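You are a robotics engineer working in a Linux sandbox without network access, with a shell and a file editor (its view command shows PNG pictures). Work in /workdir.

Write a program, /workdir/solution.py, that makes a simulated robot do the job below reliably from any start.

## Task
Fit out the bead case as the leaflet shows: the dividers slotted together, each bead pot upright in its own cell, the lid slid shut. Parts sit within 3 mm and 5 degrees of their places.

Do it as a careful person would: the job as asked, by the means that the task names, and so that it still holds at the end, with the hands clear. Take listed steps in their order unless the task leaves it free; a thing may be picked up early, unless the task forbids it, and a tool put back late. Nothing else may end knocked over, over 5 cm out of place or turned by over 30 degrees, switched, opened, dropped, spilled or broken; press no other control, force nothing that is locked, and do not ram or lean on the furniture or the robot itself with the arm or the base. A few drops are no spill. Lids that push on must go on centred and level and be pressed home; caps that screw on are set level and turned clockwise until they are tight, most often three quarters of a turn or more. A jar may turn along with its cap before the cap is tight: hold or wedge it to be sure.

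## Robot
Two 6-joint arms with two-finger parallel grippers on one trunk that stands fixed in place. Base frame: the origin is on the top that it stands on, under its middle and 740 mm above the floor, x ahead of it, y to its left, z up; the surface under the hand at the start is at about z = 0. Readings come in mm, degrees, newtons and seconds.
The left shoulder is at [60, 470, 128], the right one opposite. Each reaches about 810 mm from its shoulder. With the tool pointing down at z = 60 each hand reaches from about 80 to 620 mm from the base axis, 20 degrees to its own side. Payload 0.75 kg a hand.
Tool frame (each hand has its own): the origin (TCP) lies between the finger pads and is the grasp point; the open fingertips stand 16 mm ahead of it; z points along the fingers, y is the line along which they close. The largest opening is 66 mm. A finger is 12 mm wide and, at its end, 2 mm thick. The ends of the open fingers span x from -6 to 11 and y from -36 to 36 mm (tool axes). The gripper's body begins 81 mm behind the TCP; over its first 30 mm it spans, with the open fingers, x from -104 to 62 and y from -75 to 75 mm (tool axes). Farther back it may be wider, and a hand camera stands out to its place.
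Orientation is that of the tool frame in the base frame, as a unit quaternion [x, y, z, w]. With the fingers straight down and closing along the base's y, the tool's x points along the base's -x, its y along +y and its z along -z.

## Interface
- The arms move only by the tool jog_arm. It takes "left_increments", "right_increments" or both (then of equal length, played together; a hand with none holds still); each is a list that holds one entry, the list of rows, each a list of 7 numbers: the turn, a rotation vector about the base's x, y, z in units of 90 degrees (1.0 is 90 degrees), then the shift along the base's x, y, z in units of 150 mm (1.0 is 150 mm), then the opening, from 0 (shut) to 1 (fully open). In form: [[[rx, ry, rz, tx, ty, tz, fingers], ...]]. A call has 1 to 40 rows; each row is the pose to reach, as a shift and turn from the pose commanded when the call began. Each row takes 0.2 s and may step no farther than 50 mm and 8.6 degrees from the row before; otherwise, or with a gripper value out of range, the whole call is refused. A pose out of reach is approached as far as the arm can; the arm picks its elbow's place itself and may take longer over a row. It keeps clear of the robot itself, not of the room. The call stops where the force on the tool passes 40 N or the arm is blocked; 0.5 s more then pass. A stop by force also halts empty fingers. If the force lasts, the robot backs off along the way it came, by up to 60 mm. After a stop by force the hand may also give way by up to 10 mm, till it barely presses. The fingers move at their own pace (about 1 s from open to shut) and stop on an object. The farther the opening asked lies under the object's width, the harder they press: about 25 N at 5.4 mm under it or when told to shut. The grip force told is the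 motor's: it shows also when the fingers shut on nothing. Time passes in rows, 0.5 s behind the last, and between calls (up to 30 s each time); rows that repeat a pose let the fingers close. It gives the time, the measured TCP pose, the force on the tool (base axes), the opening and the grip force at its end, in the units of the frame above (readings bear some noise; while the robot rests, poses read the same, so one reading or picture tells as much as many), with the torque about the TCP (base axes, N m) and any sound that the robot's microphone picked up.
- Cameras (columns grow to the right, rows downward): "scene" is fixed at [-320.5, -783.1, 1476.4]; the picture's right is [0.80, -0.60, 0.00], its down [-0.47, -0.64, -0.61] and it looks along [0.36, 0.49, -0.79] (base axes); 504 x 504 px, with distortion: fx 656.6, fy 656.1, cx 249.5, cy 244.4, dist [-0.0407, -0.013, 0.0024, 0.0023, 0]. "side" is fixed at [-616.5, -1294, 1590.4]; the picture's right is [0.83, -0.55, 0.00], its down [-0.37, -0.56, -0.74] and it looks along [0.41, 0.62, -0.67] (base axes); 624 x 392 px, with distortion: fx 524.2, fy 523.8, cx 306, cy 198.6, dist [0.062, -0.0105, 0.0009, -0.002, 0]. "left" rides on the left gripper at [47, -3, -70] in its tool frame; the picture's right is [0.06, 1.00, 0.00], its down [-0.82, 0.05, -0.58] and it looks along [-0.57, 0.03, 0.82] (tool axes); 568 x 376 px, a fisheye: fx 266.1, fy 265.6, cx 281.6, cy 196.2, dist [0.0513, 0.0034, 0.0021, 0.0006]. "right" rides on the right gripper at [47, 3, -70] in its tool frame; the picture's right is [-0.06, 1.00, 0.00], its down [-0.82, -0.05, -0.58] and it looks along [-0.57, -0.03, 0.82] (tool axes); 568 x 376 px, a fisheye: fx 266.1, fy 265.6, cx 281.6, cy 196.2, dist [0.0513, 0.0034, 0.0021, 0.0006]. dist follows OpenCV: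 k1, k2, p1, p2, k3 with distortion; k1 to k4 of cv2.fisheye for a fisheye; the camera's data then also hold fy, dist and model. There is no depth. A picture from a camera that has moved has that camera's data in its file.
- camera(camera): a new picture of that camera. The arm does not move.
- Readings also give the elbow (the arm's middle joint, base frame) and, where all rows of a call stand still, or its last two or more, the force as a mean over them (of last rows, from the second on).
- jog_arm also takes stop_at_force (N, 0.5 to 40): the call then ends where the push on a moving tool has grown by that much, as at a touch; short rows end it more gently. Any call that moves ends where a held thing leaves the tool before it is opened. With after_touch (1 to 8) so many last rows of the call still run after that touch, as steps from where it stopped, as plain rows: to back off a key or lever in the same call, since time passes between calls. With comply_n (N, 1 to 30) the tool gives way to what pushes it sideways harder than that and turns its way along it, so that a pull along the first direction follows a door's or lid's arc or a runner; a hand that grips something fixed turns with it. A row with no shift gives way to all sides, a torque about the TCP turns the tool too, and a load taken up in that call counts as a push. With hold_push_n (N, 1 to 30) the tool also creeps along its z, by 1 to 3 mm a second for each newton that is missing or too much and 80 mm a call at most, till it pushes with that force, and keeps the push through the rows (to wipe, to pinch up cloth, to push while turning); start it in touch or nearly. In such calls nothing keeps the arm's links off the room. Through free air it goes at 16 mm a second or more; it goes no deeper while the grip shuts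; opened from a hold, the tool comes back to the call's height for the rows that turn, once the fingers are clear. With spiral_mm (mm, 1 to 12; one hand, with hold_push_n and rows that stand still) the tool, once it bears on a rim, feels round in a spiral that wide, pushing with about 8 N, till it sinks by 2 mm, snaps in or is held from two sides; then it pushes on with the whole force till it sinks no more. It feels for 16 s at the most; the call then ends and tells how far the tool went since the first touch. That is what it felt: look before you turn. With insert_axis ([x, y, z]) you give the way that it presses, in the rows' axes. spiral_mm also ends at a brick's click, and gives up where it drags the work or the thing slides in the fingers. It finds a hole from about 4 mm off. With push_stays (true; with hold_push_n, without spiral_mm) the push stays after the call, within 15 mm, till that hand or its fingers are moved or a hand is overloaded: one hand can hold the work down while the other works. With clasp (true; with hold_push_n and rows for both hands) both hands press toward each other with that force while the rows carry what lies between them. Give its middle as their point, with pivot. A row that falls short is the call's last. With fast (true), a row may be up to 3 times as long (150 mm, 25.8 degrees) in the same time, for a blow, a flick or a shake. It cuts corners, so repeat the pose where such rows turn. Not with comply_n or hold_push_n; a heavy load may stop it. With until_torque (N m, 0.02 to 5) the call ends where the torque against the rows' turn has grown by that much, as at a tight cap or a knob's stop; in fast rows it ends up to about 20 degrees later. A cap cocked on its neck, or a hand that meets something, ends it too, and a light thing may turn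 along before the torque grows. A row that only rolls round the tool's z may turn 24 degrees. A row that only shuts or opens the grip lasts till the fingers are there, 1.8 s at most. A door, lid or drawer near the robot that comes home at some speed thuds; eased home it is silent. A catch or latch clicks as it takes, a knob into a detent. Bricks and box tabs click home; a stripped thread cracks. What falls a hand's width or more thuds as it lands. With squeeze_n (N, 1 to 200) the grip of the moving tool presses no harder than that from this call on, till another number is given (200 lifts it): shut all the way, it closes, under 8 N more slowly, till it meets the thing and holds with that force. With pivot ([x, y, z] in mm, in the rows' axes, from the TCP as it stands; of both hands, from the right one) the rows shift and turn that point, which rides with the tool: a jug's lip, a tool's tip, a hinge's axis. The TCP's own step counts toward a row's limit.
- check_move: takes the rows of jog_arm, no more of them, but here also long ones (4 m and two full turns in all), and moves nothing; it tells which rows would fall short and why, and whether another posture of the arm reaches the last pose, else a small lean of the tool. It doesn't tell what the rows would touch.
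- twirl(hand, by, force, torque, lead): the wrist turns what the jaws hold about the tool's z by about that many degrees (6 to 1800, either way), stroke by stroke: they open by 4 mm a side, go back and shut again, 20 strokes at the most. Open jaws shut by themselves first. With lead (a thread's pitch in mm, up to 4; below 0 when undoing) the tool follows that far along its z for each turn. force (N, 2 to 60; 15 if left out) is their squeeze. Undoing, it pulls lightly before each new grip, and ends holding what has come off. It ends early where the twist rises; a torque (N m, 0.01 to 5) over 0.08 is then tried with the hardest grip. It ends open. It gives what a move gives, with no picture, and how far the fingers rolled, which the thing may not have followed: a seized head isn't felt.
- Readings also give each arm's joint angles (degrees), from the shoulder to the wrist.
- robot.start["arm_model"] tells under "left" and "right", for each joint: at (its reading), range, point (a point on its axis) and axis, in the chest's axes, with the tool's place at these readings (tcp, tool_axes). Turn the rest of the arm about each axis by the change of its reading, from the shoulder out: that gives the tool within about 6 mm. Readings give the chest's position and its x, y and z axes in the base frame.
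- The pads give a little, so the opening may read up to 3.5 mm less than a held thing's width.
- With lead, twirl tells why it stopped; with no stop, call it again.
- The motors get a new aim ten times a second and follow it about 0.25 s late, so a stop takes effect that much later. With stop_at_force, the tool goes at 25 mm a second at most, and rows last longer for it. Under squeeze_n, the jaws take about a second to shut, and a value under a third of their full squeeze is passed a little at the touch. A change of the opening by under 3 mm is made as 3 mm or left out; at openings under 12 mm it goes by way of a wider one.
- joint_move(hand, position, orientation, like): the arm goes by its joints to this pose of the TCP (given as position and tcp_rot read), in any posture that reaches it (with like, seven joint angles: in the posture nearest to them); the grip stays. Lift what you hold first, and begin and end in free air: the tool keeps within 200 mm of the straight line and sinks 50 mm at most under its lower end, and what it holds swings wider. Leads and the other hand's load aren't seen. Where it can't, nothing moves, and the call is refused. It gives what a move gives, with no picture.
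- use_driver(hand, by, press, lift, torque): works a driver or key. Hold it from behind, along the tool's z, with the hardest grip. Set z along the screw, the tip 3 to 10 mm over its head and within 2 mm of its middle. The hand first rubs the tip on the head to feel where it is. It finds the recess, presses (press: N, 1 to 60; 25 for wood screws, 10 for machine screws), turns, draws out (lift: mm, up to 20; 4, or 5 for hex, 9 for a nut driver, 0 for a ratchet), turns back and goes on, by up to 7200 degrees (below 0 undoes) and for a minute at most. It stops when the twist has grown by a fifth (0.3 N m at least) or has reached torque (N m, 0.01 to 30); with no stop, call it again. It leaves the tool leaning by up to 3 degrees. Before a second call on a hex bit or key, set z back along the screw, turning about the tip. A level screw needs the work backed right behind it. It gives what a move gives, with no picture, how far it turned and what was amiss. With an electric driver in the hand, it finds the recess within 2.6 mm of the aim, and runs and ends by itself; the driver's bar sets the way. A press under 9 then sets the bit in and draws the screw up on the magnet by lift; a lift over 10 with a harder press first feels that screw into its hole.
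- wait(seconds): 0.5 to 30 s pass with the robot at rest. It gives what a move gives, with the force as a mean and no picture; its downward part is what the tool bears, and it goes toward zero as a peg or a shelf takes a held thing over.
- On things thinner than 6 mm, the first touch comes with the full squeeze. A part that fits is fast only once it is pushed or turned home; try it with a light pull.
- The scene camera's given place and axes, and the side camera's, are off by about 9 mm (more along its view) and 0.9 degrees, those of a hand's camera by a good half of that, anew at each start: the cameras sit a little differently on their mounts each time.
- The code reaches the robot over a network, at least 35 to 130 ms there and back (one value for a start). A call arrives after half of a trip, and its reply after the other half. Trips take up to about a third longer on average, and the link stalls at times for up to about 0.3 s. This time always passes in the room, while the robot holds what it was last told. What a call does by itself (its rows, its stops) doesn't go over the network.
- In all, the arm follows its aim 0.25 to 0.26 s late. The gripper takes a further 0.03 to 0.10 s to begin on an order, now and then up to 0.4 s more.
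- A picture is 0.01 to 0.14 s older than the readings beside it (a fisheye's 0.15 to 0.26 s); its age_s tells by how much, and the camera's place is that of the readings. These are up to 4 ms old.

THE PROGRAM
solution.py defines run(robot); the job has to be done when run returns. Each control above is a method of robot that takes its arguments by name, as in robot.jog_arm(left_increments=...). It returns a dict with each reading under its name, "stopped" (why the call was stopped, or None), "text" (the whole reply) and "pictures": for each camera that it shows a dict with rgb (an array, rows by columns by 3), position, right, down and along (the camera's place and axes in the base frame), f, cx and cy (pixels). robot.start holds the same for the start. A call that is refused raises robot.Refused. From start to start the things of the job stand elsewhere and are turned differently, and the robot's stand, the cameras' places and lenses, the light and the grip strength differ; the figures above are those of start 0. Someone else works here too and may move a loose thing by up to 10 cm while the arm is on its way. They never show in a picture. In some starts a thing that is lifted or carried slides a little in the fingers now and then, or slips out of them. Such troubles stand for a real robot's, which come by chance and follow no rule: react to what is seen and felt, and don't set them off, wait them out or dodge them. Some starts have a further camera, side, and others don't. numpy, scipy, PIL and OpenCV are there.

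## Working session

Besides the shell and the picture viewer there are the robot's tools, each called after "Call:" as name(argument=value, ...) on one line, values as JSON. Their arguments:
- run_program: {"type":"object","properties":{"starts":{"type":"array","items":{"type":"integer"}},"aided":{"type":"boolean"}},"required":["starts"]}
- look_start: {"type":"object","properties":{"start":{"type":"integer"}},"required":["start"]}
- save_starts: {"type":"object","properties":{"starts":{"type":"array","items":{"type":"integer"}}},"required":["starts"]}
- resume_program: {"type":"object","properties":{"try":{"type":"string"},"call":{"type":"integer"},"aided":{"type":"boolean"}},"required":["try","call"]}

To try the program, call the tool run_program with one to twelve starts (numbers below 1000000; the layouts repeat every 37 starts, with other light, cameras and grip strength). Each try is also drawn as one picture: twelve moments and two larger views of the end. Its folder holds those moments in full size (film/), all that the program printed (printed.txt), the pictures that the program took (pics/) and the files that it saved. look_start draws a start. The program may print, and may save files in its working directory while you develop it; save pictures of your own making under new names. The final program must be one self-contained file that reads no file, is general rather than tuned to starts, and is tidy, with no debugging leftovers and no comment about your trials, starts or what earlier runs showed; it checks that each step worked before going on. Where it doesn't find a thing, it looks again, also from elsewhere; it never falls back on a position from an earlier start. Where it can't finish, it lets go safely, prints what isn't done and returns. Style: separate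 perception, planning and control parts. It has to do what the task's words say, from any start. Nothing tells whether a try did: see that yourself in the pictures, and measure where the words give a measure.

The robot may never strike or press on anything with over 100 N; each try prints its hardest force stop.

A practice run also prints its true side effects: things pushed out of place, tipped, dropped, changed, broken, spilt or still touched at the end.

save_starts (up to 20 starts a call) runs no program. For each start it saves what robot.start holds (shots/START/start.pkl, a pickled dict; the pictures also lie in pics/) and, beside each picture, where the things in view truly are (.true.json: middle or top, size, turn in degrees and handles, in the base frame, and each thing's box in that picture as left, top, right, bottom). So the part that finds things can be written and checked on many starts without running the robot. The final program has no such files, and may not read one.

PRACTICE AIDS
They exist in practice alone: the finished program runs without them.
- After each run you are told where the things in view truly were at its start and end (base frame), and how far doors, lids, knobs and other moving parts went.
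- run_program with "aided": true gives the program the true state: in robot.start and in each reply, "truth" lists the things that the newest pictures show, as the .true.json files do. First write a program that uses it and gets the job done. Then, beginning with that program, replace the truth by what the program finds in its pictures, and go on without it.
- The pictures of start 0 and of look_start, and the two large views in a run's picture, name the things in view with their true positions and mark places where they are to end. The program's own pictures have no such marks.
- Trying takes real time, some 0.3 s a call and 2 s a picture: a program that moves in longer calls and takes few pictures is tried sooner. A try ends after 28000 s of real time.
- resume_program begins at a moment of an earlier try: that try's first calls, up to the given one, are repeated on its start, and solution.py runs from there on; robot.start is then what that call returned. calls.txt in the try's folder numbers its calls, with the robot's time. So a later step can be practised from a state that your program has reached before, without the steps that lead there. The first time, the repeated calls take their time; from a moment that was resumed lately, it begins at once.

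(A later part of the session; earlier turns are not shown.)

```bash
cd /workdir && cat src/55_planner.py src/60_control.py
```

```text
# ======================================================================================
# Planning
# ======================================================================================

SAFE_HEIGHT, OVER_POTS = 80.0, 62.0
LONG_SLOTS = [shift(x, 0, CASE_FLOOR + DIVIDER_HIGH) for x in (26, -26)]
SHORT_SLOTS = [shift(0, y, CASE_FLOOR + DIVIDER_HIGH) @ turn(z=90) for y in (30, -30)]
CELLS = [shift(x, y, CASE_FLOOR + 20) for x in (52, 0, -52) for y in (60, 0, -60)]
LID_SHUT = shift(0, -4, 48.0)
GROUND = Solid([(-900, 900, -1200, 1200, -200, -BOARD_TOP), (-160, 160, -400, 400, -BOARD_TOP, 0)])
WALLS = Solid([(375, 600, -1200, 1200, -20, 1200), (-900, 600, 680, 900, -20, 1200)])
LEAFLET = shift(185, 30, -BOARD_TOP) @ turn(y=30), Solid([(0, 150, -177, 177, 0, 380)])
UNEXPLORED = Solid([(-900, 900, -1200, 1200, -200, 105), (530, 900, -1200, 1200, 0, 1200), (-900, 900, 640, 900, 0, 1200)])


@dataclass
class Handling:
    """How a kind of part is held: its grips (tool pose, cost), symmetries and widths."""
    grips: list
    spins: list
    width: float
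    approach_gaps: tuple
    release_gaps: tuple


def pinch(point, yaw=0.0, pitch=0.0, roll=0.0, beyond=0.0):
    """The tool's pose with the middle of its fingertips at a point, or a little beyond it."""
    return shift(*point) @ downward(yaw, pitch, roll) @ shift(z=beyond) @ shift(*-TIP)


POT_HANDLING = Handling(
    [(pinch((0, 0, 13.5), 0, pitch, roll), abs(pitch) / 80 + abs(roll) / 50)
     for pitch in (0, -12, 12, -24, 24) for roll in (0, -5, 5)]
    + [(pinch((0, 0, 13), 0, pitch, beyond=2), 0.4) for pitch in (-45, 45, -55, 55)]
    + [(pinch((0, 0, 0), 0, pitch, beyond=4), 0.2) for pitch in (-90, 90, -75, 75, -105, 105)]
    + [(pinch((0, 0, -11), 0, pitch, beyond=2), 0.4) for pitch in (-130, 130, 180)],
    [turn(z=yaw) for yaw in range(0, 360, 15)], 35.0, (58, 50, 43), (46, 41, 38.6))
DIVIDER_HANDLING = Handling(
    [(pinch((0, 0, 1), 90, pitch), abs(pitch) / 80) for pitch in (0, -12, 12, -24, 24, -34, 34)],
    [turn(), turn(z=180)], 4.0, (24, 16), (15,))
LID_HANDLING = Handling(
    [(pinch((0, -75, 7), yaw, pitch), abs(pitch) / 80) for yaw in (0, 180) for pitch in (0, -12, 12)],
    [turn()], 13.2, (34,), (24,))


def handling(thing):
    return POT_HANDLING if is_pot(thing) else DIVIDER_HANDLING if thing.shape.slim else LID_HANDLING


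@dataclass
class Stance:
    """How an arm meets a part that lies at some pose."""
    cost: float
    spin: np.ndarray
    gap: float
    rise: float
    room: float


@dataclass
class Move:
    """One hand takes a part and sets it down at a pose."""
    side: str
    grip: np.ndarray
    take: Stance
    pose: np.ndarray
    leave: Stance


def strain(q):
    """A cost for an arm that is stretched out or whose wrist is nearly straight or much turned."""
    return 0.02 * max(0, 48 - q[2]) + 0.02 * max(0, 30 - q[4]) + 0.002 * abs(q[3]) + 0.0005 * abs(q[5])


class Planner:
    """Chooses grips, places to look from and ways that keep clear of everything known."""

    def __init__(self, world):
        self.world, self.stands, self.random = world, [], np.random.default_rng(1)
        self.explored = False

    def fixtures(self):
        placed = [(shift(), post(60, 0, 1200))]
        for wrist in self.world.wrists.values():
            foot = shift(*wrist.arm.shoulder[:2])
            placed += [(foot, post(108, 0, 20)), (foot, post(68, 0, 165))]
        if not self.explored:
            return placed + [(shift(), UNEXPLORED)]
        board = self.world.board.pose()
        return placed + self.stands + [(board, WALLS), (board @ LEAFLET[0], LEAFLET[1])]

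    def note_stand(self, thing):
        """A part that is ready to hand rests on low holders; they stay in the way."""
        low, high = thing.shape.skin.min(0), thing.shape.skin.max(0)
        top = BOARD_TOP + LID_REST - thing.pose()[2, 3]
        self.stands.append((thing.pose(), Solid([(low[0] - 9, high[0] + 9, low[1], high[1], top - 20, top)])))

    def obstacles(self, *without, extra=()):
        ground = [(self.world.board.pose(), GROUND)] if self.explored else []
        return Solids(self.fixtures() + ground + self.world.placed(*without) + list(extra))

    def airspace(self, side, *without, other_at=()):
        """What an arm on its way must avoid, also wherever a pot may have been put meanwhile."""
        other = self.world.wrists[self.world.other(side)]
        arms = [(pose, Solid(solid.solid + (-20, 20) * 3, solid.rounding and solid.rounding + 20))
                for q in (other.q, *other_at) for pose, solid in other.solids(q, other.gap)]
        return self.obstacles(*without, extra=[*arms, (shift(), Solid([(-900, 900, -1200, 1200, -200, OVER_POTS)]))])

    def comfortable(self, side, q):
        """Whether each joint has some range to spare, with the elbow bent and the wrist unflipped."""
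        low, high = self.world.wrists[side].arm.limits.T
        return (low + 6 < q).all() and (q < high - 6).all() and q[2] > 27 and abs(q[3]) < 110 and q[4] > 15

    def reach(self, side, tool):
        q = self.world.wrists[side].readings(tool)
        return q if q is not None and self.comfortable(side, q) else None

    def clearance(self, side, q, gap, solids, load=None):
        """How far an arm, its hand and the points of its load keep from the solids."""
        wrist = self.world.wrists[side]
        base, (elbow, joint, _, tool) = wrist.links(q)
        fingers, body = hand_skin(round(gap))
        tool = base @ tool
        limbs = solids.distances(apply(base, np.linspace(elbow, joint, 5))).min(0) - (65, 35, 35, 35, 40)
        room = min(solids.gap(apply(tool, fingers)), solids.gap(apply(tool, body)) - 5, limbs.min())
        return room if load is None else min(room, solids.gap(apply(tool, load)))

    def lifted(self, side, q, height):
        """A posture above another: straight above, or else swung up about the shoulder."""
        tool = self.world.wrists[side].pose(q=q)
        straight = self.reach(side, shift(z=height) @ tool)
        return straight if straight is not None else q - (0, math.degrees(height / 550), 0, 0, 0, 0)

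    def rest(self, side):
        """A posture in which an arm is out of the way."""
        arm = self.world.wrists[side].arm
        return arm.solve(shift(*arm.shoulder[:2] * (1, 0.92) + (270, 0), 280) @ downward())

    def line(self, side, a, b, step):
        """Postures on the straight way between two others, about a step apart at the tool."""
        arm = self.world.wrists[side].arm
        tools = np.array([arm.forward(q)[:3, 3] for q in np.linspace(a, b, 5)])
        count = math.ceil(max(np.linalg.norm(np.diff(tools, axis=0), axis=1).sum(), 4.5 * np.abs(b - a).max(), 1) / step)
        return np.linspace(a, b, count + 1)[1:]

    def path(self, side, goal, gap, thing=None):
        """Corners of a free way from an arm's posture to another."""
        wrist = self.world.wrists[side]
        solids = self.airspace(side, thing)
        load = thing and apply(inverse(wrist.pose()) @ thing.pose(), thing.shape.skin)
        room = functools.partial(self.clearance, side, gap=gap, solids=solids, load=load)
        ends = [(wrist.arm.forward(q), room(q) - 3) for q in (wrist.q, goal)]

        @functools.cache
        def leeway(a, b):
            """The least clearance on a leg; near either end, only what is less than there counts."""
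            least = math.inf
            for q in self.line(side, np.array(a), np.array(b), 18):
                tool, here = wrist.arm.forward(q), room(q)
                if here < min(at_end + 0.15 * apart(tool, end)[0] for end, at_end in ends):
                    least = min(least, here)
                    if least < 8:
                        break
            return least

        ups, downs = ([tuple(self.lifted(side, q, h) if h else q) for h in (0, 35, 80, 150)] for q in (wrist.q, goal))
        middles = [(), (self.lifted(side, (wrist.q + goal) / 2, 120),), (self.rest(side),)]
        ways = sorted(itertools.product(range(3), range(4), range(4)), key=lambda way: 3 * way[0] + way[1] + way[2])
        for _ in range(40):
            near = (wrist.q, goal)[self.random.integers(2)]
            q = near + (self.rest(side) - near) * self.random.uniform(0, 0.6) + self.random.normal(0, 10, 6)
            if self.comfortable(side, q):
                ways += [(len(middles), k, k) for k in (0, 2)]
                middles.append((q,))
        for margin, (middle, i, j) in itertools.product((20, 8), ways):
            corners = list(dict.fromkeys([ups[0], ups[i], *map(tuple, middles[middle]), downs[j], downs[0]]))
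            if all(leeway(a, b) >= margin for a, b in zip(corners, corners[1:])):
                return np.array(corners)
        raise Trouble(f"the {side} arm has no free way")

    def stance(self, side, thing, pose, grip, gaps, solids):
        """The easiest way to have a part at a pose in a grip; None if there is none."""
        rise = max(SAFE_HEIGHT - apply(pose, thing.shape.skin)[:, 2].min(), 25)
        options, best = [], None
        for spin in handling(thing).spins:
            tool = pose @ spin @ grip
            aslant = abs(tool[2, 1]) > 0.2 or tool[2, 2] > -0.55
            if not aslant and (high := self.reach(side, shift(z=rise) @ tool)) is not None:
                if (low := self.reach(side, tool)) is not None:
                    options.append((strain(low) + 0.3 * strain(high), spin, low, high))
        for effort, spin, low, high in sorted(options, key=lambda option: option[0]):
            if best and effort >= best.cost:
                break
            headroom = self.clearance(side, high, gaps[0], solids)
            effort += 0.03 * max(0, 25 - headroom)
            for rank, gap in enumerate(gaps if headroom > 6 else ()):
                if best is None or effort + 0.15 * rank < best.cost:
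                    room = self.clearance(side, low, gap, solids)
                    cost = effort + 0.15 * rank + 0.04 * max(0, 8 - room) + 0.25 * max(0, 2 - room)
                    if room > -2.5 and (best is None or cost < best.cost):
                        best = Stance(cost, spin, gap, rise, room)
        return best

    def route(self, thing, target, waystations):
        """The first move of the cheapest series that brings a part to a target, if need be by waystations."""
        kind, solids, wrists = handling(thing), self.obstacles(thing), self.world.wrists
        poses = [thing.pose(), target, *waystations]
        holds = [(side, grip, cost) for side in SIDES for grip, cost in kind.grips]
        free_holds = range(len(holds))
        holds += [(side, inverse(poses[0]) @ wrists[side].pose(), 0) for side in SIDES if thing.carrier is wrists[side]]

        @functools.cache
        def stance(place, hold, taking):
            if place == 0 and len(holds) > len(free_holds):
                return Stance(0, turn(), 0, 0, 0) if hold not in free_holds else None
            side, grip, _ = holds[hold]
            gaps = kind.approach_gaps if taking else kind.release_gaps
            return self.stance(side, thing, poses[place], grip, gaps, solids)

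        def moves(a, b):
            for hold in range(len(holds)) if a == 0 else free_holds:
                if (take := stance(a, hold, True)) and (leave := stance(b, hold, False)):
                    side, grip, cost = holds[hold]
                    yield 1 + cost + take.cost + leave.cost, Move(side, grip, take, poses[b], leave)

        last = 1 + min((holds[k][2] + end.cost for k in free_holds if (end := stance(1, k, False))), default=math.inf)
        ticket, done = itertools.count(), set()
        queue = [(0, next(ticket), 0, None, 0, None)]
        while queue and last < math.inf:
            _, _, spent, origin, place, first = heapq.heappop(queue)
            if origin is not None and place not in done:
                cost, move = min(moves(origin, place), key=lambda option: option[0], default=(0, None))
                if move:
                    guess = spent + cost + last * (place != 1)
                    heapq.heappush(queue, (guess, next(ticket), spent + cost, None, place, first or move))
            elif place == 1 and origin is None:
                return first
            elif place not in done:
                done.add(place)
                for onward in range(1, len(poses)):
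                    guess = spent + (1.8 + last if onward != 1 else 0)
                    heapq.heappush(queue, (guess, next(ticket), spent, place, onward, first))
        raise Trouble(f"no hand can bring the {thing.name} to its place")

    def pot_waystations(self, pot):
        """Free spots where a pot may be stood or laid: some roomy, some that both arms reach."""
        board, case = self.world.board.pose(), self.world.case.pose()
        local = lattice(np.arange(-225, 140, 15.0), np.arange(-240, 380, 15.0), [25])
        points = apply(board, local[np.abs(np.abs(local[:, 0]) - 160) > 24])
        points = points[(np.abs(apply(inverse(case), points)[:, :2]) > (84, 96)).any(1)]
        low = [(pose, Solid(solid.solid + (0, 0, 0, 0, 0, 30), solid.rounding)) for pose, solid in self.fixtures()]
        room = Solids(low + self.world.placed(pot)).distances(points).min(0)
        spans = np.array([np.linalg.norm((points - wrist.arm.shoulder)[:, :2], axis=1) for wrist in self.world.wrists.values()])
        spots = []
        for merit, count in ((np.minimum(room, 90) - 0.15 * np.abs(spans.min(0) - 400), 5),
                             (np.minimum(room, 45) - 0.4 * np.maximum(spans.max(0), 500), 4)):
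            merit[room < 28] = -math.inf
            for _ in range(count):
                if merit.max() > -math.inf:
                    spots.append(points[np.argmax(merit)])
                    merit[np.linalg.norm(points - spots[-1], axis=1) < 55] = -math.inf
        places = [shift(*spot[:2], self.world.ground(spot)) for spot in spots]
        stations = [place @ shift(z=20) for place in places]
        if lean(pot.pose()) > 30:
            stations += [place @ shift(z=17.8) @ turn(z=yaw) @ turn(y=90) for place in places[:3] for yaw in range(0, 360, 60)]
        return stations

    def vantages(self, blank, target, merit, distances, slant=28, aside=0.0, other_at=(), count=30):
        """Postures from which a camera, as in the view blank, looks at a target; the best first."""
        side, options = blank.side, []
        solids = self.airspace(side, other_at=other_at)
        for _ in range(100 * count):
            attitude = downward(*self.random.uniform((-180, -slant, -slant), (180, slant, slant)))
            ray = unit(np.r_[self.random.uniform((-0.5, -aside), (-0.15, aside)), 1])
            eye = target - apply(attitude, ray) * self.random.uniform(*distances)
            q = self.reach(side, shift(*eye - apply(attitude, blank.wrist.mount_guess[:3, 3])) @ attitude)
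            if q is not None and strain(q) < 0.5 and self.clearance(side, q, FULL_GAP, solids) > 25:
                view = copy.copy(blank)
                view.q, view.other_q, view.other_gap = q, blank.other.q, blank.other.gap
                options.append((merit(view), q))
                if len(options) == count:
                    break
        return [q for _, q in sorted(options, key=lambda option: -option[0])]
# ======================================================================================
# Control
# ======================================================================================

SAG = np.array([0, -0.148, -0.148, 0, 0, 0])
FRICTION = np.array([0.25, 0.3, 0.45, 0.12, 0.13, 0.42])
LOADED_FRICTION = np.array([0, 0.065, 0, 0, 0, 0])
ROW_SHIFT, ROW_TURN, MOST_ROWS = 48.0, 8.3, 40


class Link:
    """The line to the robot; hands each reply's readings to the world model."""

    def __init__(self, robot, world):
        self.robot, self.world = robot, world
        world.note(robot.start)

    def call(self, name, **arguments):
        try:
            reply = getattr(self.robot, name)(**arguments)
        except self.robot.Refused as refusal:
            raise Trouble(f"{name} was refused: {refusal}") from refusal
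        if "left_position" in reply:
            self.world.note(reply)
        return reply


class Drive:
    """Moves one arm in the space of its joint readings and makes up for sag and joint friction."""

    def __init__(self, link, wrist):
        self.link, self.wrist, self.arm = link, wrist, wrist.arm
        self.aim, self.adrift = self.arm.forward(wrist.q), True
        self.opening = min(wrist.gap, FULL_GAP)
        self.bias, self.grit = np.zeros(6), np.ones(6)

    def play(self, aims):
        """Sends commanded poses as rows."""
        poses, last = [], self.aim
        for pose in aims:
            distance, angle = apart(last, pose)
            count = max(1, math.ceil(distance / ROW_SHIFT), math.ceil(angle / ROW_TURN))
            poses += [between(last, pose, (k + 1) / count) for k in range(count)]
            last = pose
        while poses:
            chunk = [poses.pop(0)]
            while poses and len(chunk) < MOST_ROWS and apart(self.aim, poses[0])[1] < 170:
                chunk.append(poses.pop(0))
            rows = [[*untwist(pose @ inverse(self.aim))[:3] / 90, *(pose - self.aim)[:3, 3] / 150, self.opening / FULL_GAP]
                    for pose in chunk]
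            reply = self.link.call("jog_arm", **{self.wrist.side + "_increments": [rows]})
            hitch = reply["stopped"] or next((key for key in reply if "out of reach" in key), None)
            if hitch:
                self.aim, self.adrift = self.arm.forward(self.resting(self.wrist.q)), True
                raise Trouble(f"the {self.wrist.side} arm stopped: {hitch}")
            self.aim = chunk[-1]

    def resting(self, q):
        """The command under which the arm rests at some readings."""
        return q + SAG * self.arm.loads(q) + self.bias

    def follow(self, path, learn=True, pause=1):
        """Leads each joint by its friction, then rests the aim where no joint creeps on."""
        path, aims = np.array([self.wrist.q, *path]), []
        for k in range(1, len(path)):
            way = np.clip((path[min(k + 1, len(path) - 1)] - path[max(k - 2, 0)]) / 0.1, -1, 1)
            aims.append(self.resting(path[k]) + way * (FRICTION + LOADED_FRICTION * self.arm.loads(path[k])) * self.grit)
        self.play([self.arm.forward(q) for q in (*aims, aims[-1], *[self.resting(path[-1])] * pause)])
        if learn:
            miss = np.clip(path[-1] - self.wrist.q, -0.5, 0.5) * np.abs(way)
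            self.bias += 0.12 * miss
            self.grit = np.clip(self.grit + 0.15 * miss * way, 0.4, 2.0)

    def set_fingers(self, opening):
        self.opening = opening
        self.play([self.aim] * 3)

    def anchor(self):
        """Gives the arm an absolute aim, so that later increments start from a known pose."""
        q = self.resting(self.wrist.q)
        q += max(0, 30 - q[2]) * np.array([0, -0.7, 1, 0, -0.3, 0])
        aim = self.arm.forward(q)
        self.link.call("joint_move", hand=self.wrist.side, position=aim[:3, 3].tolist(),
                       orientation=Rotation.from_matrix(aim[:3, :3]).as_quat().tolist(), like=np.insert(q, 2, 0).tolist())
        self.aim, self.adrift = aim, False


def eased(count):
    """Shares of a way, in steps that begin and end gently."""
    return (1 - np.cos(np.linspace(0, math.pi, count + 1)[1:])) / 2


class Hand:
    """One arm with its gripper and camera, moved to true poses in the room."""

    def __init__(self, link, planner, side):
        self.link, self.planner, self.side, self.world = link, planner, side, link.world
        self.wrist = self.world.wrists[side]
        self.drive = Drive(link, self.wrist)

    @property
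    def load(self):
        return next((thing for thing in self.world.parts if thing.carrier is self.wrist), None)

    def picture(self):
        return View(self.world, self.side, self.link.call("camera", camera=self.side)["pictures"][self.side])

    def travel(self, q, gap=FULL_GAP):
        """Goes through free air to a posture; empty fingers open to the gap on the way."""
        if self.drive.adrift:
            self.drive.anchor()
        load, path = self.load, []
        corners = self.planner.path(self.side, q, self.wrist.gap if load else max(gap, self.wrist.gap), load)
        for a, b in zip(corners, corners[1:]):
            shares = eased(1 + len(self.planner.line(self.side, a, b, 22 if load else 28)))
            path += [a + (b - a) * share for share in shares]
        self.drive.opening = self.drive.opening if load else gap
        self.drive.follow(path or [q], pause=3)
        self.check_hold()

    def travel_to(self, pose, gap=FULL_GAP):
        q = self.wrist.readings(pose)
        if q is None or q[2] < 22:
            raise Trouble(f"the {self.side} hand cannot reach that far")
        self.travel(q, gap)

    def park(self):
        rest = self.planner.rest(self.side)
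        if np.abs(self.wrist.q - rest).max() > 4:
            self.travel(rest)

    def slide(self, pose, step=9.0, touching=False):
        """Moves the tool on a straight line."""
        here = self.wrist.pose()
        distance, angle = apart(here, pose)
        count = max(1, math.ceil(distance / step), math.ceil(angle / 3))
        path = [self.wrist.readings(between(here, pose, share)) for share in eased(count)]
        if any(q is None for q in path):
            raise Trouble(f"the {self.side} hand cannot reach that far")
        self.drive.follow(path, learn=not touching, pause=3)
        self.check_hold()

    def miss(self, pose):
        """How far the fingertips or the load are from where a tool pose puts them: across and up."""
        here, load = self.wrist.pose(), self.load
        points = apply(inverse(here) @ load.pose(), load.shape.skin) if load else TIP[None]
        errors = apply(here, points) - apply(pose, points)
        return np.linalg.norm(errors[:, :2], axis=1).max(), errors[np.argmax(np.abs(errors[:, 2])), 2]

    def settle(self, pose, across=0.9, up=1.8, tries=5):
        """Goes to a pose and corrects until the joints have come to rest near enough to it."""
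        for _ in range(tries):
            miss = self.miss(pose)
            if miss[0] < across and abs(miss[1]) < up:
                break
            self.slide(pose)

    def lift(self, height):
        """Goes straight up, or as far up as the arm reaches."""
        for share in (1.0, 0.8, 0.6, 0.4):
            pose = shift(z=height * share) @ self.wrist.pose()
            q = self.wrist.readings(pose)
            if q is not None and q[2] > 23:
                return self.slide(pose, touching=True)

    def check_hold(self):
        load = self.load
        if load and abs(self.wrist.gap - handling(load).width + 1.5) > 3.5 + 0.05 * handling(load).width:
            load.lose()
            raise Trouble(f"the {load.name} is not in the fingers")

    def grasp(self, thing, spin, grip):
        """Shuts the fingers; they centre the part between them."""
        off = untwist(inverse(thing.pose() @ spin @ grip) @ self.wrist.pose()) * (0, 1, 0, 1, 0, 1)
        self.drive.set_fingers(0.0)
        thing.put(self.wrist.pose() @ inverse(grip @ twist(off)), free_doubt(0.3, 0.6), self.wrist)
        thing.loosen((0, 1.5, 0, 1, 0, 1))
        self.check_hold()
```

```bash
cd /workdir && cat src/70_scout.py src/80_job.py exp/debug.py
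```

```text
# ======================================================================================
# The job: looking around
# ======================================================================================

STANDING_ROAMS = [level_doubt(0.1, 0.05, 0.02), level_doubt(4, 2), level_doubt(18, 9)]
LYING_ROAMS = [lying_doubt(0.3, 0.5), lying_doubt(5, 5)]
HELD_ROAMS = [(0.1, 0.3, 0.1, 0.15, 0.05, 0.15), (0.7, 5, 0.7, 3, 0.3, 3), (2, 18, 2, 9, 0.5, 9)]
OVERVIEWS = (("right", -40), ("left", 100), ("right", -220), ("left", 280))


class Scout:
    """Takes the cameras to where they can find, measure and check things."""

    def __init__(self, world, planner, hands):
        self.world, self.planner, self.hands, self.blank = world, planner, hands, {}

    def look(self, hand):
        """Takes a picture; pots that it shows to be gone from their places count as lost."""
        view, world = hand.picture(), self.world
        for pot in world.pots:
            if pot.local is not None and pot.carrier in (None, world.case) and apart(view.camera(), pot.pose())[0] < 330:
                paint = world.paint(view, pot)
                if paint is not None and pot.colour.distance(paint) > 3.5 and not ((fit := world.see(view, pot, 1)) and fit.quality > 0.3):
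                    pot.lose()
        return view

    def visit(self, side, target, merit, distances, **options):
        """Brings a camera to the best place that it can get to for a look at a target."""
        for q in self.planner.vantages(self.blank[side], target, merit, distances, **options)[:4]:
            try:
                self.hands[side].travel(q)
                return self.look(self.hands[side])
            except Trouble as trouble:
                print("Looking from elsewhere:", trouble)
        return None

    def alone(self, side):
        self.hands[self.world.other(side)].park()
        return self.hands[side]

    def calibrate(self):
        """Finds the case and learns both arms' errors from views of it."""
        world, case, views = self.world, self.world.case, []
        for hand in self.hands.values():
            hand.park()
        for side, y in OVERVIEWS * 2:
            if case.local is None:
                hand = self.alone(side)
                hand.travel(hand.wrist.arm.solve(shift(290, y, 270) @ downward()))
                view = self.own_fingers(hand)
                poses = Mosaic(world, [view], (60, 570, y - 380, y + 380), 5.0).sweep(case, BOARD_TOP, range(-24, 25, 6), 3)
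                world.adopt(case, [(pose, level_doubt(15, 5)) for pose in poses], [view], enough=0.6, looks=1)
        if case.local is None:
            raise Trouble("the case was not found")
        for side in sorted(SIDES, key=lambda side: side != view.side):
            views += self.study_case(self.alone(side))
        for view in views:
            view.develop(world.gains[view.side])
        x, y = case.pose()[:2, 3]
        mosaic = Mosaic(world, views, (x - 280, x + 280, y - 600, y + 600), 5.0)
        poses = mosaic.sweep(world.board, BOARD_TOP, heading(case.pose()) + np.arange(-6, 7, 2), 3)
        if not world.adopt(world.board, [(pose, level_doubt(6, 1.5)) for pose in poses], views, good=0.6, looks=6):
            raise Trouble("the board was not found")
        world.recalibrate(views)
        self.planner.explored = True
        return views

    def own_fingers(self, hand):
        """Takes a picture and learns from it how the camera sits on the hand."""
        view = self.blank[hand.side] = hand.picture()
        self.world.see_fingers(view)
        return view

    def study_case(self, hand, wanted=8):
        """Looks at the case from above, then in postures that differ as much as may be."""
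        world, case, views, postures = self.world, self.world.case, [], []
        middle = apply(case.pose(), (0, 0, 40))
        above = shift(middle[0] - 15, middle[1] + math.copysign(60, hand.wrist.arm.shoulder[1]), 270) @ downward()
        hand.travel(next(q for share in np.linspace(0, 1, 9) if (q := self.planner.reach(
            hand.side, between(above, hand.wrist.pose(q=self.planner.rest(hand.side)), share))) is not None))
        view = self.own_fingers(hand)

        def merit(view):
            novelty = min(np.linalg.norm((view.q - q) * (2, 1.5, 1, 1, 1, 0.5)) for q in postures)
            return min(view.locate(apply(case.pose(), case.shape.skin))[1].mean(), 0.85) + 0.001 * min(novelty, 25 * len(postures) + 25)

        for _ in range(2 * wanted):
            postures.append(hand.wrist.q)
            if view and (fit := world.see(view, case, 0.58)) and fit.quality >= 0.58:
                world.balance(view)
                views.append(view)
                if len(views) == wanted:
                    return views
            view = self.visit(hand.side, apply(case.pose(), (0, 0, 40)), merit, (200, 290), slant=20)
        raise Trouble(f"the {hand.side} camera does not show the case well")

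    def cover(self, points, views, distances):
        """Adds views until each of the points has been seen from near, as far as the arms allow."""
        def shown(view):
            rays = points - view.camera()[:3, 3]
            length = np.linalg.norm(rays, axis=1)
            near = (length < 1.25 * distances[1]) & (rays[:, 2] < -0.68 * length)
            return near & view.locate(points + (0, 0, 20))[1] & view.locate(points, self.world.screen(view, None))[1]

        views, unseen = list(views), np.ones(len(points), bool)
        for view in views:
            unseen &= ~shown(view)
        while unseen.any():
            first = points[unseen][np.argmin(points[unseen, 1])]
            around = unseen & (np.linalg.norm(points - first, axis=1) < 170)
            side = SIDES[bool(points[around, 1].mean() < 0)]
            self.alone(side)
            view = self.visit(side, points[around].mean(0), lambda view: shown(view) @ (unseen + 2.0 * around), distances)
            unseen &= np.linalg.norm(points - first, axis=1) > 45
            if view:
                views.append(view)
                unseen &= ~shown(view)
        return views

    def search(self, views=()):
        """Finds the parts whose places are not known: near where they were, then everywhere, then closer."""
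        world = self.world
        for radius, distances in ((135, (210, 270)), (math.inf, (270, 330)), (math.inf, (190, 240))):
            missing = [thing for thing in world.parts if thing.local is None]
            points = apply(world.board.pose(), lattice(np.arange(-240, 241, 30), np.arange(-420, 511, 30), [15]))
            points = points[Solids(self.planner.fixtures()).distances(points).min(0) > 5]
            points = points[Solids(world.placed()).distances(points).min(0) > 8]
            if radius < math.inf:
                places = [thing.last_seen[:2] for thing in missing if thing.last_seen is not None]
                points = points[[any(math.dist(point[:2], place) < radius for place in places) for point in points]]
            if missing and len(points):
                low, high = points.min(0) - 50, points.max(0) + 50
                seen, views = self.cover(points, views, distances), ()
                if seen:
                    world.find(missing, seen, (low[0], high[0], low[1], high[1]))
        missing = [thing.name for thing in world.parts if thing.local is None]
        if missing:
            raise Trouble("not found: " + ", ".join(missing))

    def watch(self, side, things, distances=(170, 300), **options):
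        """Brings a camera to where it measures some things best."""
        middle = np.mean([apply(thing.pose(), thing.shape.middle) for thing in things], 0)
        view = self.visit(side, middle, lambda view: -sum(self.world.vagueness(view, thing) for thing in things),
                          distances, slant=35, aside=0.6, **options)
        if view is None:
            raise Trouble(f"the {side} camera cannot get a look at the {things[0].name}")
        return view

    def confirm(self, views, thing):
        """Whether the views show a thing about where it is expected; None if it is out of their sight."""
        enough = 0.38 if is_pot(thing) else 0.5 if thing is self.world.case else 0.33
        roams = HELD_ROAMS if isinstance(thing.carrier, Wrist) else LYING_ROAMS if lean(thing.pose()) > 30 else STANDING_ROAMS
        quality = self.world.follow(views, thing, roams if thing is self.world.case or roams is HELD_ROAMS else roams[:2], enough)
        return None if quality is None else quality >= enough

    def nearest_side(self, thing):
        return min(SIDES, key=lambda side: np.linalg.norm(self.world.wrists[side].arm.shoulder - thing.pose()[:3, 3]))

    def examine_lying(self, pot):
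        """Takes a close look at a pot on its side to be sure which end is the cap."""
        side, evidence = self.nearest_side(pot), 0.0
        self.alone(side)
        for _ in range(3):
            view = self.watch(side, [pot], (150, 200))
            if pot.local is None:
                raise Trouble(f"the {pot.name} has been moved")
            pose = pot.pose()
            if not self.world.adopt(pot, [(pose @ flip, lying_doubt(3, 10)) for flip in (turn(), turn(x=180))], [view], 0.33):
                pot.lose()
                raise Trouble(f"the {pot.name} has been moved")
            evidence = evidence * np.sign(pose[:3, 2] @ pot.pose()[:3, 2]) + self.world.cap_evidence(view, pot)
            if evidence < 0:
                pot.put(pot.pose() @ turn(x=180), lying_doubt(1.5, 3))
                evidence = -evidence
            if evidence > 1.5:
                break
# ======================================================================================
# The job: fitting out the case
# ======================================================================================

ATTEMPTS = 10
SEATED_MM, SEATED_DEGREES = 2.1, 3.5


class Job:
    def __init__(self, robot):
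        self.world = world = World({side: Arm(side, robot.start) for side in SIDES})
        self.planner = Planner(world)
        link = Link(robot, world)
        self.hands = {side: Hand(link, self.planner, side) for side in SIDES}
        self.scout = Scout(world, self.planner, self.hands)
        self.steps = dict([*zip(world.long, LONG_SLOTS), *zip(world.short, SHORT_SLOTS), *zip(world.pots, CELLS),
                           (world.lid, LID_SHUT)])

    def prepare(self):
        self.scout.search(self.scout.calibrate())
        for thing in (*self.world.long, *self.world.short, self.world.lid):
            self.planner.note_stand(thing)

    def offset(self, thing, place):
        """How far a part is from a place in the case, in mm and degrees."""
        relation = inverse(self.world.case.pose() @ place) @ thing.pose()
        if thing.shape.slim:
            relation[1, 3] /= 3
        angle = lean(relation) if is_pot(thing) else min(apart(spin, relation)[1] for spin in handling(thing).spins)
        return np.linalg.norm(relation[:3, 3]), angle

    def seated(self, thing):
        if thing.carrier is not self.world.case:
            return False
        distance, angle = self.offset(thing, self.steps[thing])
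        return distance < SEATED_MM and angle < SEATED_DEGREES

    def plan(self, thing):
        case = self.world.case.pose()
        if is_pot(thing):
            waystations = self.planner.pot_waystations(thing)
        else:
            kin = next(group for group in (self.world.long, self.world.short, [thing]) if thing in group)
            waystations = [case @ self.steps[other] for other in kin if other is not thing and not self.seated(other)]
        return self.planner.route(thing, case @ self.steps[thing], waystations)

    def fit(self, thing):
        """Brings a part to its place, by as many moves and new tries as it takes."""
        for _ in range(ATTEMPTS):
            if self.seated(thing):
                return
            try:
                held = any(hand.load is thing for hand in self.hands.values())
                if not held:
                    self.scout.search()
                    if is_pot(thing) and lean(thing.pose()) > 30:
                        self.scout.examine_lying(thing)
                move = self.plan(thing)
                hand = self.scout.alone(move.side)
                if not held:
                    self.pick(hand, thing, move)
                if thing is self.world.lid:
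                    self.slide_in(hand, thing, move)
                else:
                    self.set_down(hand, thing, move)
            except Trouble as trouble:
                print(f"Trying the {thing.name} again:", trouble)
                self.withdraw()
        raise Trouble(f"the {thing.name} is not in its place")

    def withdraw(self):
        """Brings low hands straight up; empty fingers open a little first."""
        for hand in self.hands.values():
            load = hand.load
            points = apply(load.pose(), load.shape.skin) if load else apply(hand.wrist.pose(), TIP[None])
            if points[:, 2].min() < SAFE_HEIGHT - 4:
                if not load and hand.drive.opening == 0:
                    hand.drive.set_fingers(max(hand.wrist.gap + 6, 14))
                hand.lift(SAFE_HEIGHT + 5 - points[:, 2].min())

    def pick(self, hand, thing, move):
        grip, planned = move.take.spin @ move.grip, thing.pose()
        above_top = apply(planned, thing.shape.skin)[:, 2].max() - apply(planned @ grip, TIP)[2] + 9
        hand.travel_to(shift(z=move.take.rise) @ planned @ grip, move.take.gap)
        for height in (above_top, 0):
            view = self.scout.look(hand)
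            if thing.carrier is self.world.case:
                self.scout.confirm([view], self.world.case)
            if thing.local is not None and not self.scout.confirm([view], thing):
                thing.lose()
            if any(part.local is None for part in self.world.parts) or apart(planned, thing.pose())[0] > 8:
                raise Trouble("something has been moved")
            hand.slide(shift(z=height) @ thing.pose() @ grip)
            hand.settle(shift(z=height) @ thing.pose() @ grip, 1.2, 1.5 if height == 0 else 3)
        hand.grasp(thing, move.take.spin, move.grip)
        hand.lift(move.take.rise)

    def measure(self, thing, *hands):
        """Sees how a held part sits in the fingers and where the case is."""
        views = [self.scout.look(hand) for hand in hands]
        if self.scout.confirm(views, self.world.case) is False:
            raise Trouble("the case does not show where it was")
        if not self.scout.confirm(views, thing):
            raise Trouble(f"the {thing.name} does not show in the fingers")

    def set_down(self, hand, thing, move):
        world, helper = self.world, self.hands[self.world.other(hand.side)]
        inside = world.ground(move.pose[:3, 3]) > BOARD_TOP
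        support = world.case if inside else world.board
        place = inverse(support.pose()) @ move.pose

        def goal(height):
            return shift(z=height) @ support.pose() @ place @ move.leave.spin @ inverse(thing.pose()) @ hand.wrist.pose()

        hand.travel_to(goal(move.leave.rise))
        eyes = [hand] if is_pot(thing) else [helper, hand]
        if helper in eyes:
            self.scout.watch(helper.side, [thing, world.case], other_at=[hand.wrist.readings(goal(0))])
        self.measure(thing, *eyes)
        for height in (28, 5) if is_pot(thing) else (57, 48, 39, 31, 20):
            held = inverse(hand.wrist.pose()) @ thing.pose()
            hand.slide(goal(height), 5.0)
            self.measure(thing, *eyes)
            if apart(held, inverse(hand.wrist.pose()) @ thing.pose())[1] > 2.0:
                raise Trouble(f"the {thing.name} has caught on something")
            hand.settle(goal(height), 0.8, 2.5, 4)
        hand.slide(goal(-1.0), 5.0, touching=True)
        hand.settle(goal(-1.0), 1.0, 2.0, 3)
        self.measure(thing, *eyes)
        pose = thing.pose()
        hand.drive.set_fingers(move.leave.gap)
        if is_pot(thing):
            pose = shift(*(pose - support.pose() @ place)[:2, 3]) @ support.pose() @ place
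        thing.put(pose, free_doubt(1.0, 1.0) if not is_pot(thing) else level_doubt(1.5, 0.1, 0.25), support if inside else None)
        hand.lift(move.leave.rise)
        self.measure(thing, *eyes)

    def slide_in(self, hand, lid, move):
        world, helper = self.world, self.hands[self.world.other(hand.side)]

        def goal(out, height=2.2):
            return world.case.pose() @ shift(0, -out, height) @ LID_SHUT @ inverse(lid.pose()) @ hand.wrist.pose()

        hand.travel_to(goal(196, 25))
        self.scout.watch(helper.side, [lid, world.case], other_at=[hand.wrist.readings(goal(out)) for out in (190, 90)])
        self.measure(lid, helper)
        for out in (192, 187):
            hand.slide(goal(out))
            hand.settle(goal(out), 0.8, 1.2)
            self.measure(lid, helper)
            hand.settle(goal(out), 0.8, 1.2)
        for out in (165, 120):
            hand.slide(goal(out, 1.0), 5.0, touching=True)
            self.measure(lid, helper)
        helper.park()
        for out in (60, 0):
            hand.slide(goal(out, 0.8), 6.0, touching=True)
            self.measure(lid, hand)
        pose = lid.pose()
        hand.drive.set_fingers(move.leave.gap)
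        lid.put(pose, free_doubt(1, 1), world.case)
        hand.lift(70)
        self.measure(lid, hand)

    def run(self):
        try:
            self.prepare()
            for thing in self.steps:
                self.fit(thing)
        except Trouble as trouble:
            print("Giving up:", trouble)
        for hand in self.hands.values():
            hand.park()


def run(robot):
    Job(robot).run()
import pickle as _pk, time as _tm, os as _os, traceback as _tb
RESUME=None
STOP=None
_F=open('trace.txt','w') if __name__!='x' else None
class _S: calls=0; quiet=0; last=None; t0=_tm.time(); canv={}; truth={}; pic=0
def _log(*a):
    _F.write('%3d t%4.0f c%3.0f  '%(_S.calls,_S.last['time'] if _S.last else 0,_tm.process_time())+' '.join(str(x) for x in a)+'\n'); _F.flush()
_print=print
def print(*a,**k): _log('PRINT',*a); _print(*a,**k)
def _r(v,n=1): return '['+' '.join('%.*f'%(n,x) for x in np.ravel(v))+']'
class Rec:
    def __init__(s,robot): s._r=robot; s.start=robot.start; s.Refused=robot.Refused; s.log=[('start',None,robot.start)]; _S.last=robot.start if 'time' in robot.start else None
    def __getattr__(s,n):
        def f(**k):
            _S.calls+=1
            r=getattr(s._r,n)(**k)
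            if 'left_position' in r: _S.last=r
            if r.get('stopped'): _log('STOPPED',r['stopped'])
            if n!='camera':
                for key in r:
                    if 'sound' in key or 'hear' in key or 'microphone' in key: _log('SOUND',key,r[key])
            if n=='camera': _S.pic=_S.calls; _S.truth=r.get('truth') or []
            s.log.append((n,k,{a:b for a,b in r.items() if a!='pictures'})); return r
        return f
def _canvas(rgb,sc=2):
    im=rgb[:,:,::-1].astype(np.float32)/255
    im=(np.clip(im/np.percentile(im,95),0,1)**0.8*255).astype(np.uint8)
    return np.ascontiguousarray(cv2.resize(im,None,fx=sc,fy=sc,interpolation=cv2.INTER_CUBIC))
def _rel(w,t):
    p=inverse(w.case.pose())@t.pose()
    if t is w.case: return _r(untwist(inverse(w.board.pose())@t.pose())[2:]) if w.board.local is not None else ''
    return _r(p[:3,3])+(' ax'+_r(np.degrees(p[:3,2][:2])) if is_pot(t) else ' rot'+_r(untwist(turn(z=-90*round(heading(p)/90))@p)[:3]))
def _true(w,t):
    tr=_S.truth or []; c=[x for x in tr if 'bead case' in x['name'] and x['centre'][2]<80]
    if c and t is w.case: return 'TRUE'+_r(c[0]['centre'],0)+' yaw%d'%(c[0]['yaw']+90)
    if not c or t is w.board: return ''
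    C=shift(*c[0]['centre'])@turn(z=c[0]['yaw']+90)@shift(z=-29); p=apply(inverse(w.case.pose()),t.pose()[:3,3])
    o=[x for x in tr if t.name.split()[0] in x['name'].split() and 'board' not in x['name']]
    if not o: return ''
    x=min(o,key=lambda x:np.linalg.norm(apply(inverse(C),x['centre'])-p)); return 'TRUE'+_r(apply(inverse(C),x['centre'])-(0,0,11*(t is w.lid)),0)+' yaw%d tilt%d'%(x['yaw']-c[0]['yaw'],x['tilt'])
_follow=World.follow
def _draw(w,view,thing):
    if not hasattr(view,'im'): view.im=_canvas(view.data['rgb'])
    tr=Trace(view.picture,thing.shape,inverse(view.camera())@thing.pose(),w.screen(view,thing))
    for u in ((tr.pixels+.5)*2-.5).round().astype(int): view.im[max(u[1],0):u[1]+2,max(u[0],0):u[0]+1]=(0,255,255) if thing is w.case else (255,0,255)
    cv2.imwrite('v%03d.jpg'%getattr(view,'num',0),view.im,[1,88])
_picture=Hand.picture
def picture(h):
    v=_picture(h); v.num=_S.pic; w=h.world; car={id(w.case):'case',**{id(x):k for k,x in w.wrists.items()}}
    _S.moments[v.num]=dict(side=v.side,mean=w.belief.mean.copy(),cov=w.belief.cov.astype(np.float32),gains=dict(w.gains),things=[(t.local,car.get(id(t.carrier))) for t in (w.case,w.board,*w.parts)],wr={k:(x.q,x.gap) for k,x in w.wrists.items()},truth=_S.truth,data={**v.data,'rgb':cv2.imencode('.png',v.data['rgb'])[1]})
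    _pk.dump(_S.moments.pop(v.num),open('m%03d.pkl'%v.num,'wb')); return v
_S.moments={}
Hand.picture=picture
_see=World.see; _S.qs=[]
def see(w,view,thing,*a):
    f=_see(w,view,thing,*a); _S.qs.append(view.side[0]+('%.2f'%f.quality if f else '-')); return f
World.see=see
def follow(w,views,thing,*a):
    _S.qs=[]; p0=thing.pose(); q=_follow(w,views,thing,*a)
    if thing is not w.case or q is None or q<.65 or apart(p0,thing.pose())[0]>.5: _log('  see',thing.name,'%.2f'%q if q is not None else None,','.join(_S.qs),_rel(w,thing),_true(w,thing))
    for v in views: _draw(w,v,thing)
    return q
World.follow=follow
_adopt=World.adopt
def adopt(w,thing,guesses,views,*a,**k):
    _S.quiet+=1
    try: q=_adopt(w,thing,guesses,views,*a,**k)
    finally: _S.quiet-=1
    _log('  adopt',thing.name,'%.2f'%q,len(guesses),_rel(w,thing) if thing.local is not None else None); return q
World.adopt=adopt
def _wrap(cls,name,after=None,before=None):
    f=getattr(cls,name)
    def g(s,*a,**k):
        if before: _log(before(s,*a,**k))
        r=f(s,*a,**k)
        if after: _log(after(s,r,*a,**k))
        return r
    setattr(cls,name,g)
_wrap(Hand,'slide',lambda h,r,p,*a,**k:' slide %s to%s miss%s gap%.1f F%s'%(h.side[0],_r(p[:3,3],0),_r(h.miss(p)),h.wrist.gap,_r(_S.last[h.side+'_ft_force'],0)))
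_wrap(Hand,'travel',lambda h,r,q,*a,**k:' travel %s at%s q%s gap%.1f'%(h.side[0],_r(h.wrist.pose()[:3,3],0),_r(h.wrist.q,0),h.wrist.gap))
_wrap(Drive,'set_fingers',lambda d,r,o:' fingers %.0f -> %.1f'%(o,d.wrist.gap))
_wrap(Planner,'route',lambda p,m,t,*a:'ROUTE %s %s grip%s take(c%.2f gap%d room%.1f) to%s lean%.0f leave(c%.2f gap%d room%.1f)'%(t.name,m.side,_r(m.grip[:3,2],2),m.take.cost,m.take.gap,m.take.room,_r(m.pose[:3,3],0),lean(m.pose),m.leave.cost,m.leave.gap,m.leave.room))
_wrap(World,'cap_evidence',lambda w,r,*a:'  cap %.1f'%r)
def _state(job):
    w=job.world; every=[w.case,w.board,*w.parts]; car={id(w.case):'case',**{id(x):h for h,x in w.wrists.items()}}
    return dict(mean=w.belief.mean,cov=w.belief.cov,gains=w.gains,things=[(t.local,car.get(id(t.carrier)),t.last_seen) for t in every],
      stands=[(p,s.solid) for p,s in job.planner.stands],wr={h:(x.q,x.gap) for h,x in w.wrists.items()},blank={h:(v.data,v.gap) for h,v in job.scout.blank.items()},
      drives={h:{k:v for k,v in x.drive.__dict__.items() if k not in('link','wrist','arm')} for h,x in job.hands.items()},start={k:v for k,v in job._start.items() if k!='pictures'},calls=_S.calls)
def _restore(job,d):
    w=job.world; w.belief.mean,w.belief.cov,w.gains=d['mean'].copy(),d['cov'].copy(),d['gains']; car={'case':w.case,None:None,**w.wrists}
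    for t,(l,c,s) in zip([w.case,w.board,*w.parts],d['things']): t.local,t.carrier,t.last_seen=l,car[c],s
    job.planner.stands=[(p,Solid(s)) for p,s in d['stands']]; job.planner.explored=True
    for h in SIDES:
        w.wrists[h].q,w.wrists[h].gap=d['wr'][h][0],d['blank'][h][1]; job.scout.blank[h]=View(w,h,d['blank'][h][0]); w.wrists[h].gap=d['wr'][h][1]; job.hands[h].drive.__dict__.update(d['drives'][h])
    _S.calls=d['calls']
_fit=Job.fit
class _Stop(BaseException): pass
def fit(job,thing,*a,**k):
    if not job.seated(thing):
        _log('=== FIT',thing.name); _pk.dump(_state(job),open('state_%03d.pkl'%_S.calls,'wb'))
        if STOP and thing.name.startswith(STOP): raise _Stop
    return _fit(job,thing,*a,**k)
Job.fit=fit
def run(robot):
    robot=Rec(robot)
    try:
        if RESUME:
            d=_pk.load(open(RESUME,'rb')); robot.start=d['start']; job=Job(robot); _restore(job,d); job.prepare=lambda:None
        else: job=Job(robot)
        job._start=robot.start; job.run()
    except _Stop: pass
    except Exception: _log(_tb.format_exc()); _print(_tb.format_exc()[-900:])
    finally: _pk.dump(robot.log,open('log.pkl','wb')); _print('real %.0f cpu %.0f calls %d'%(_tm.time()-_S.t0,_tm.process_time(),_S.calls))
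```

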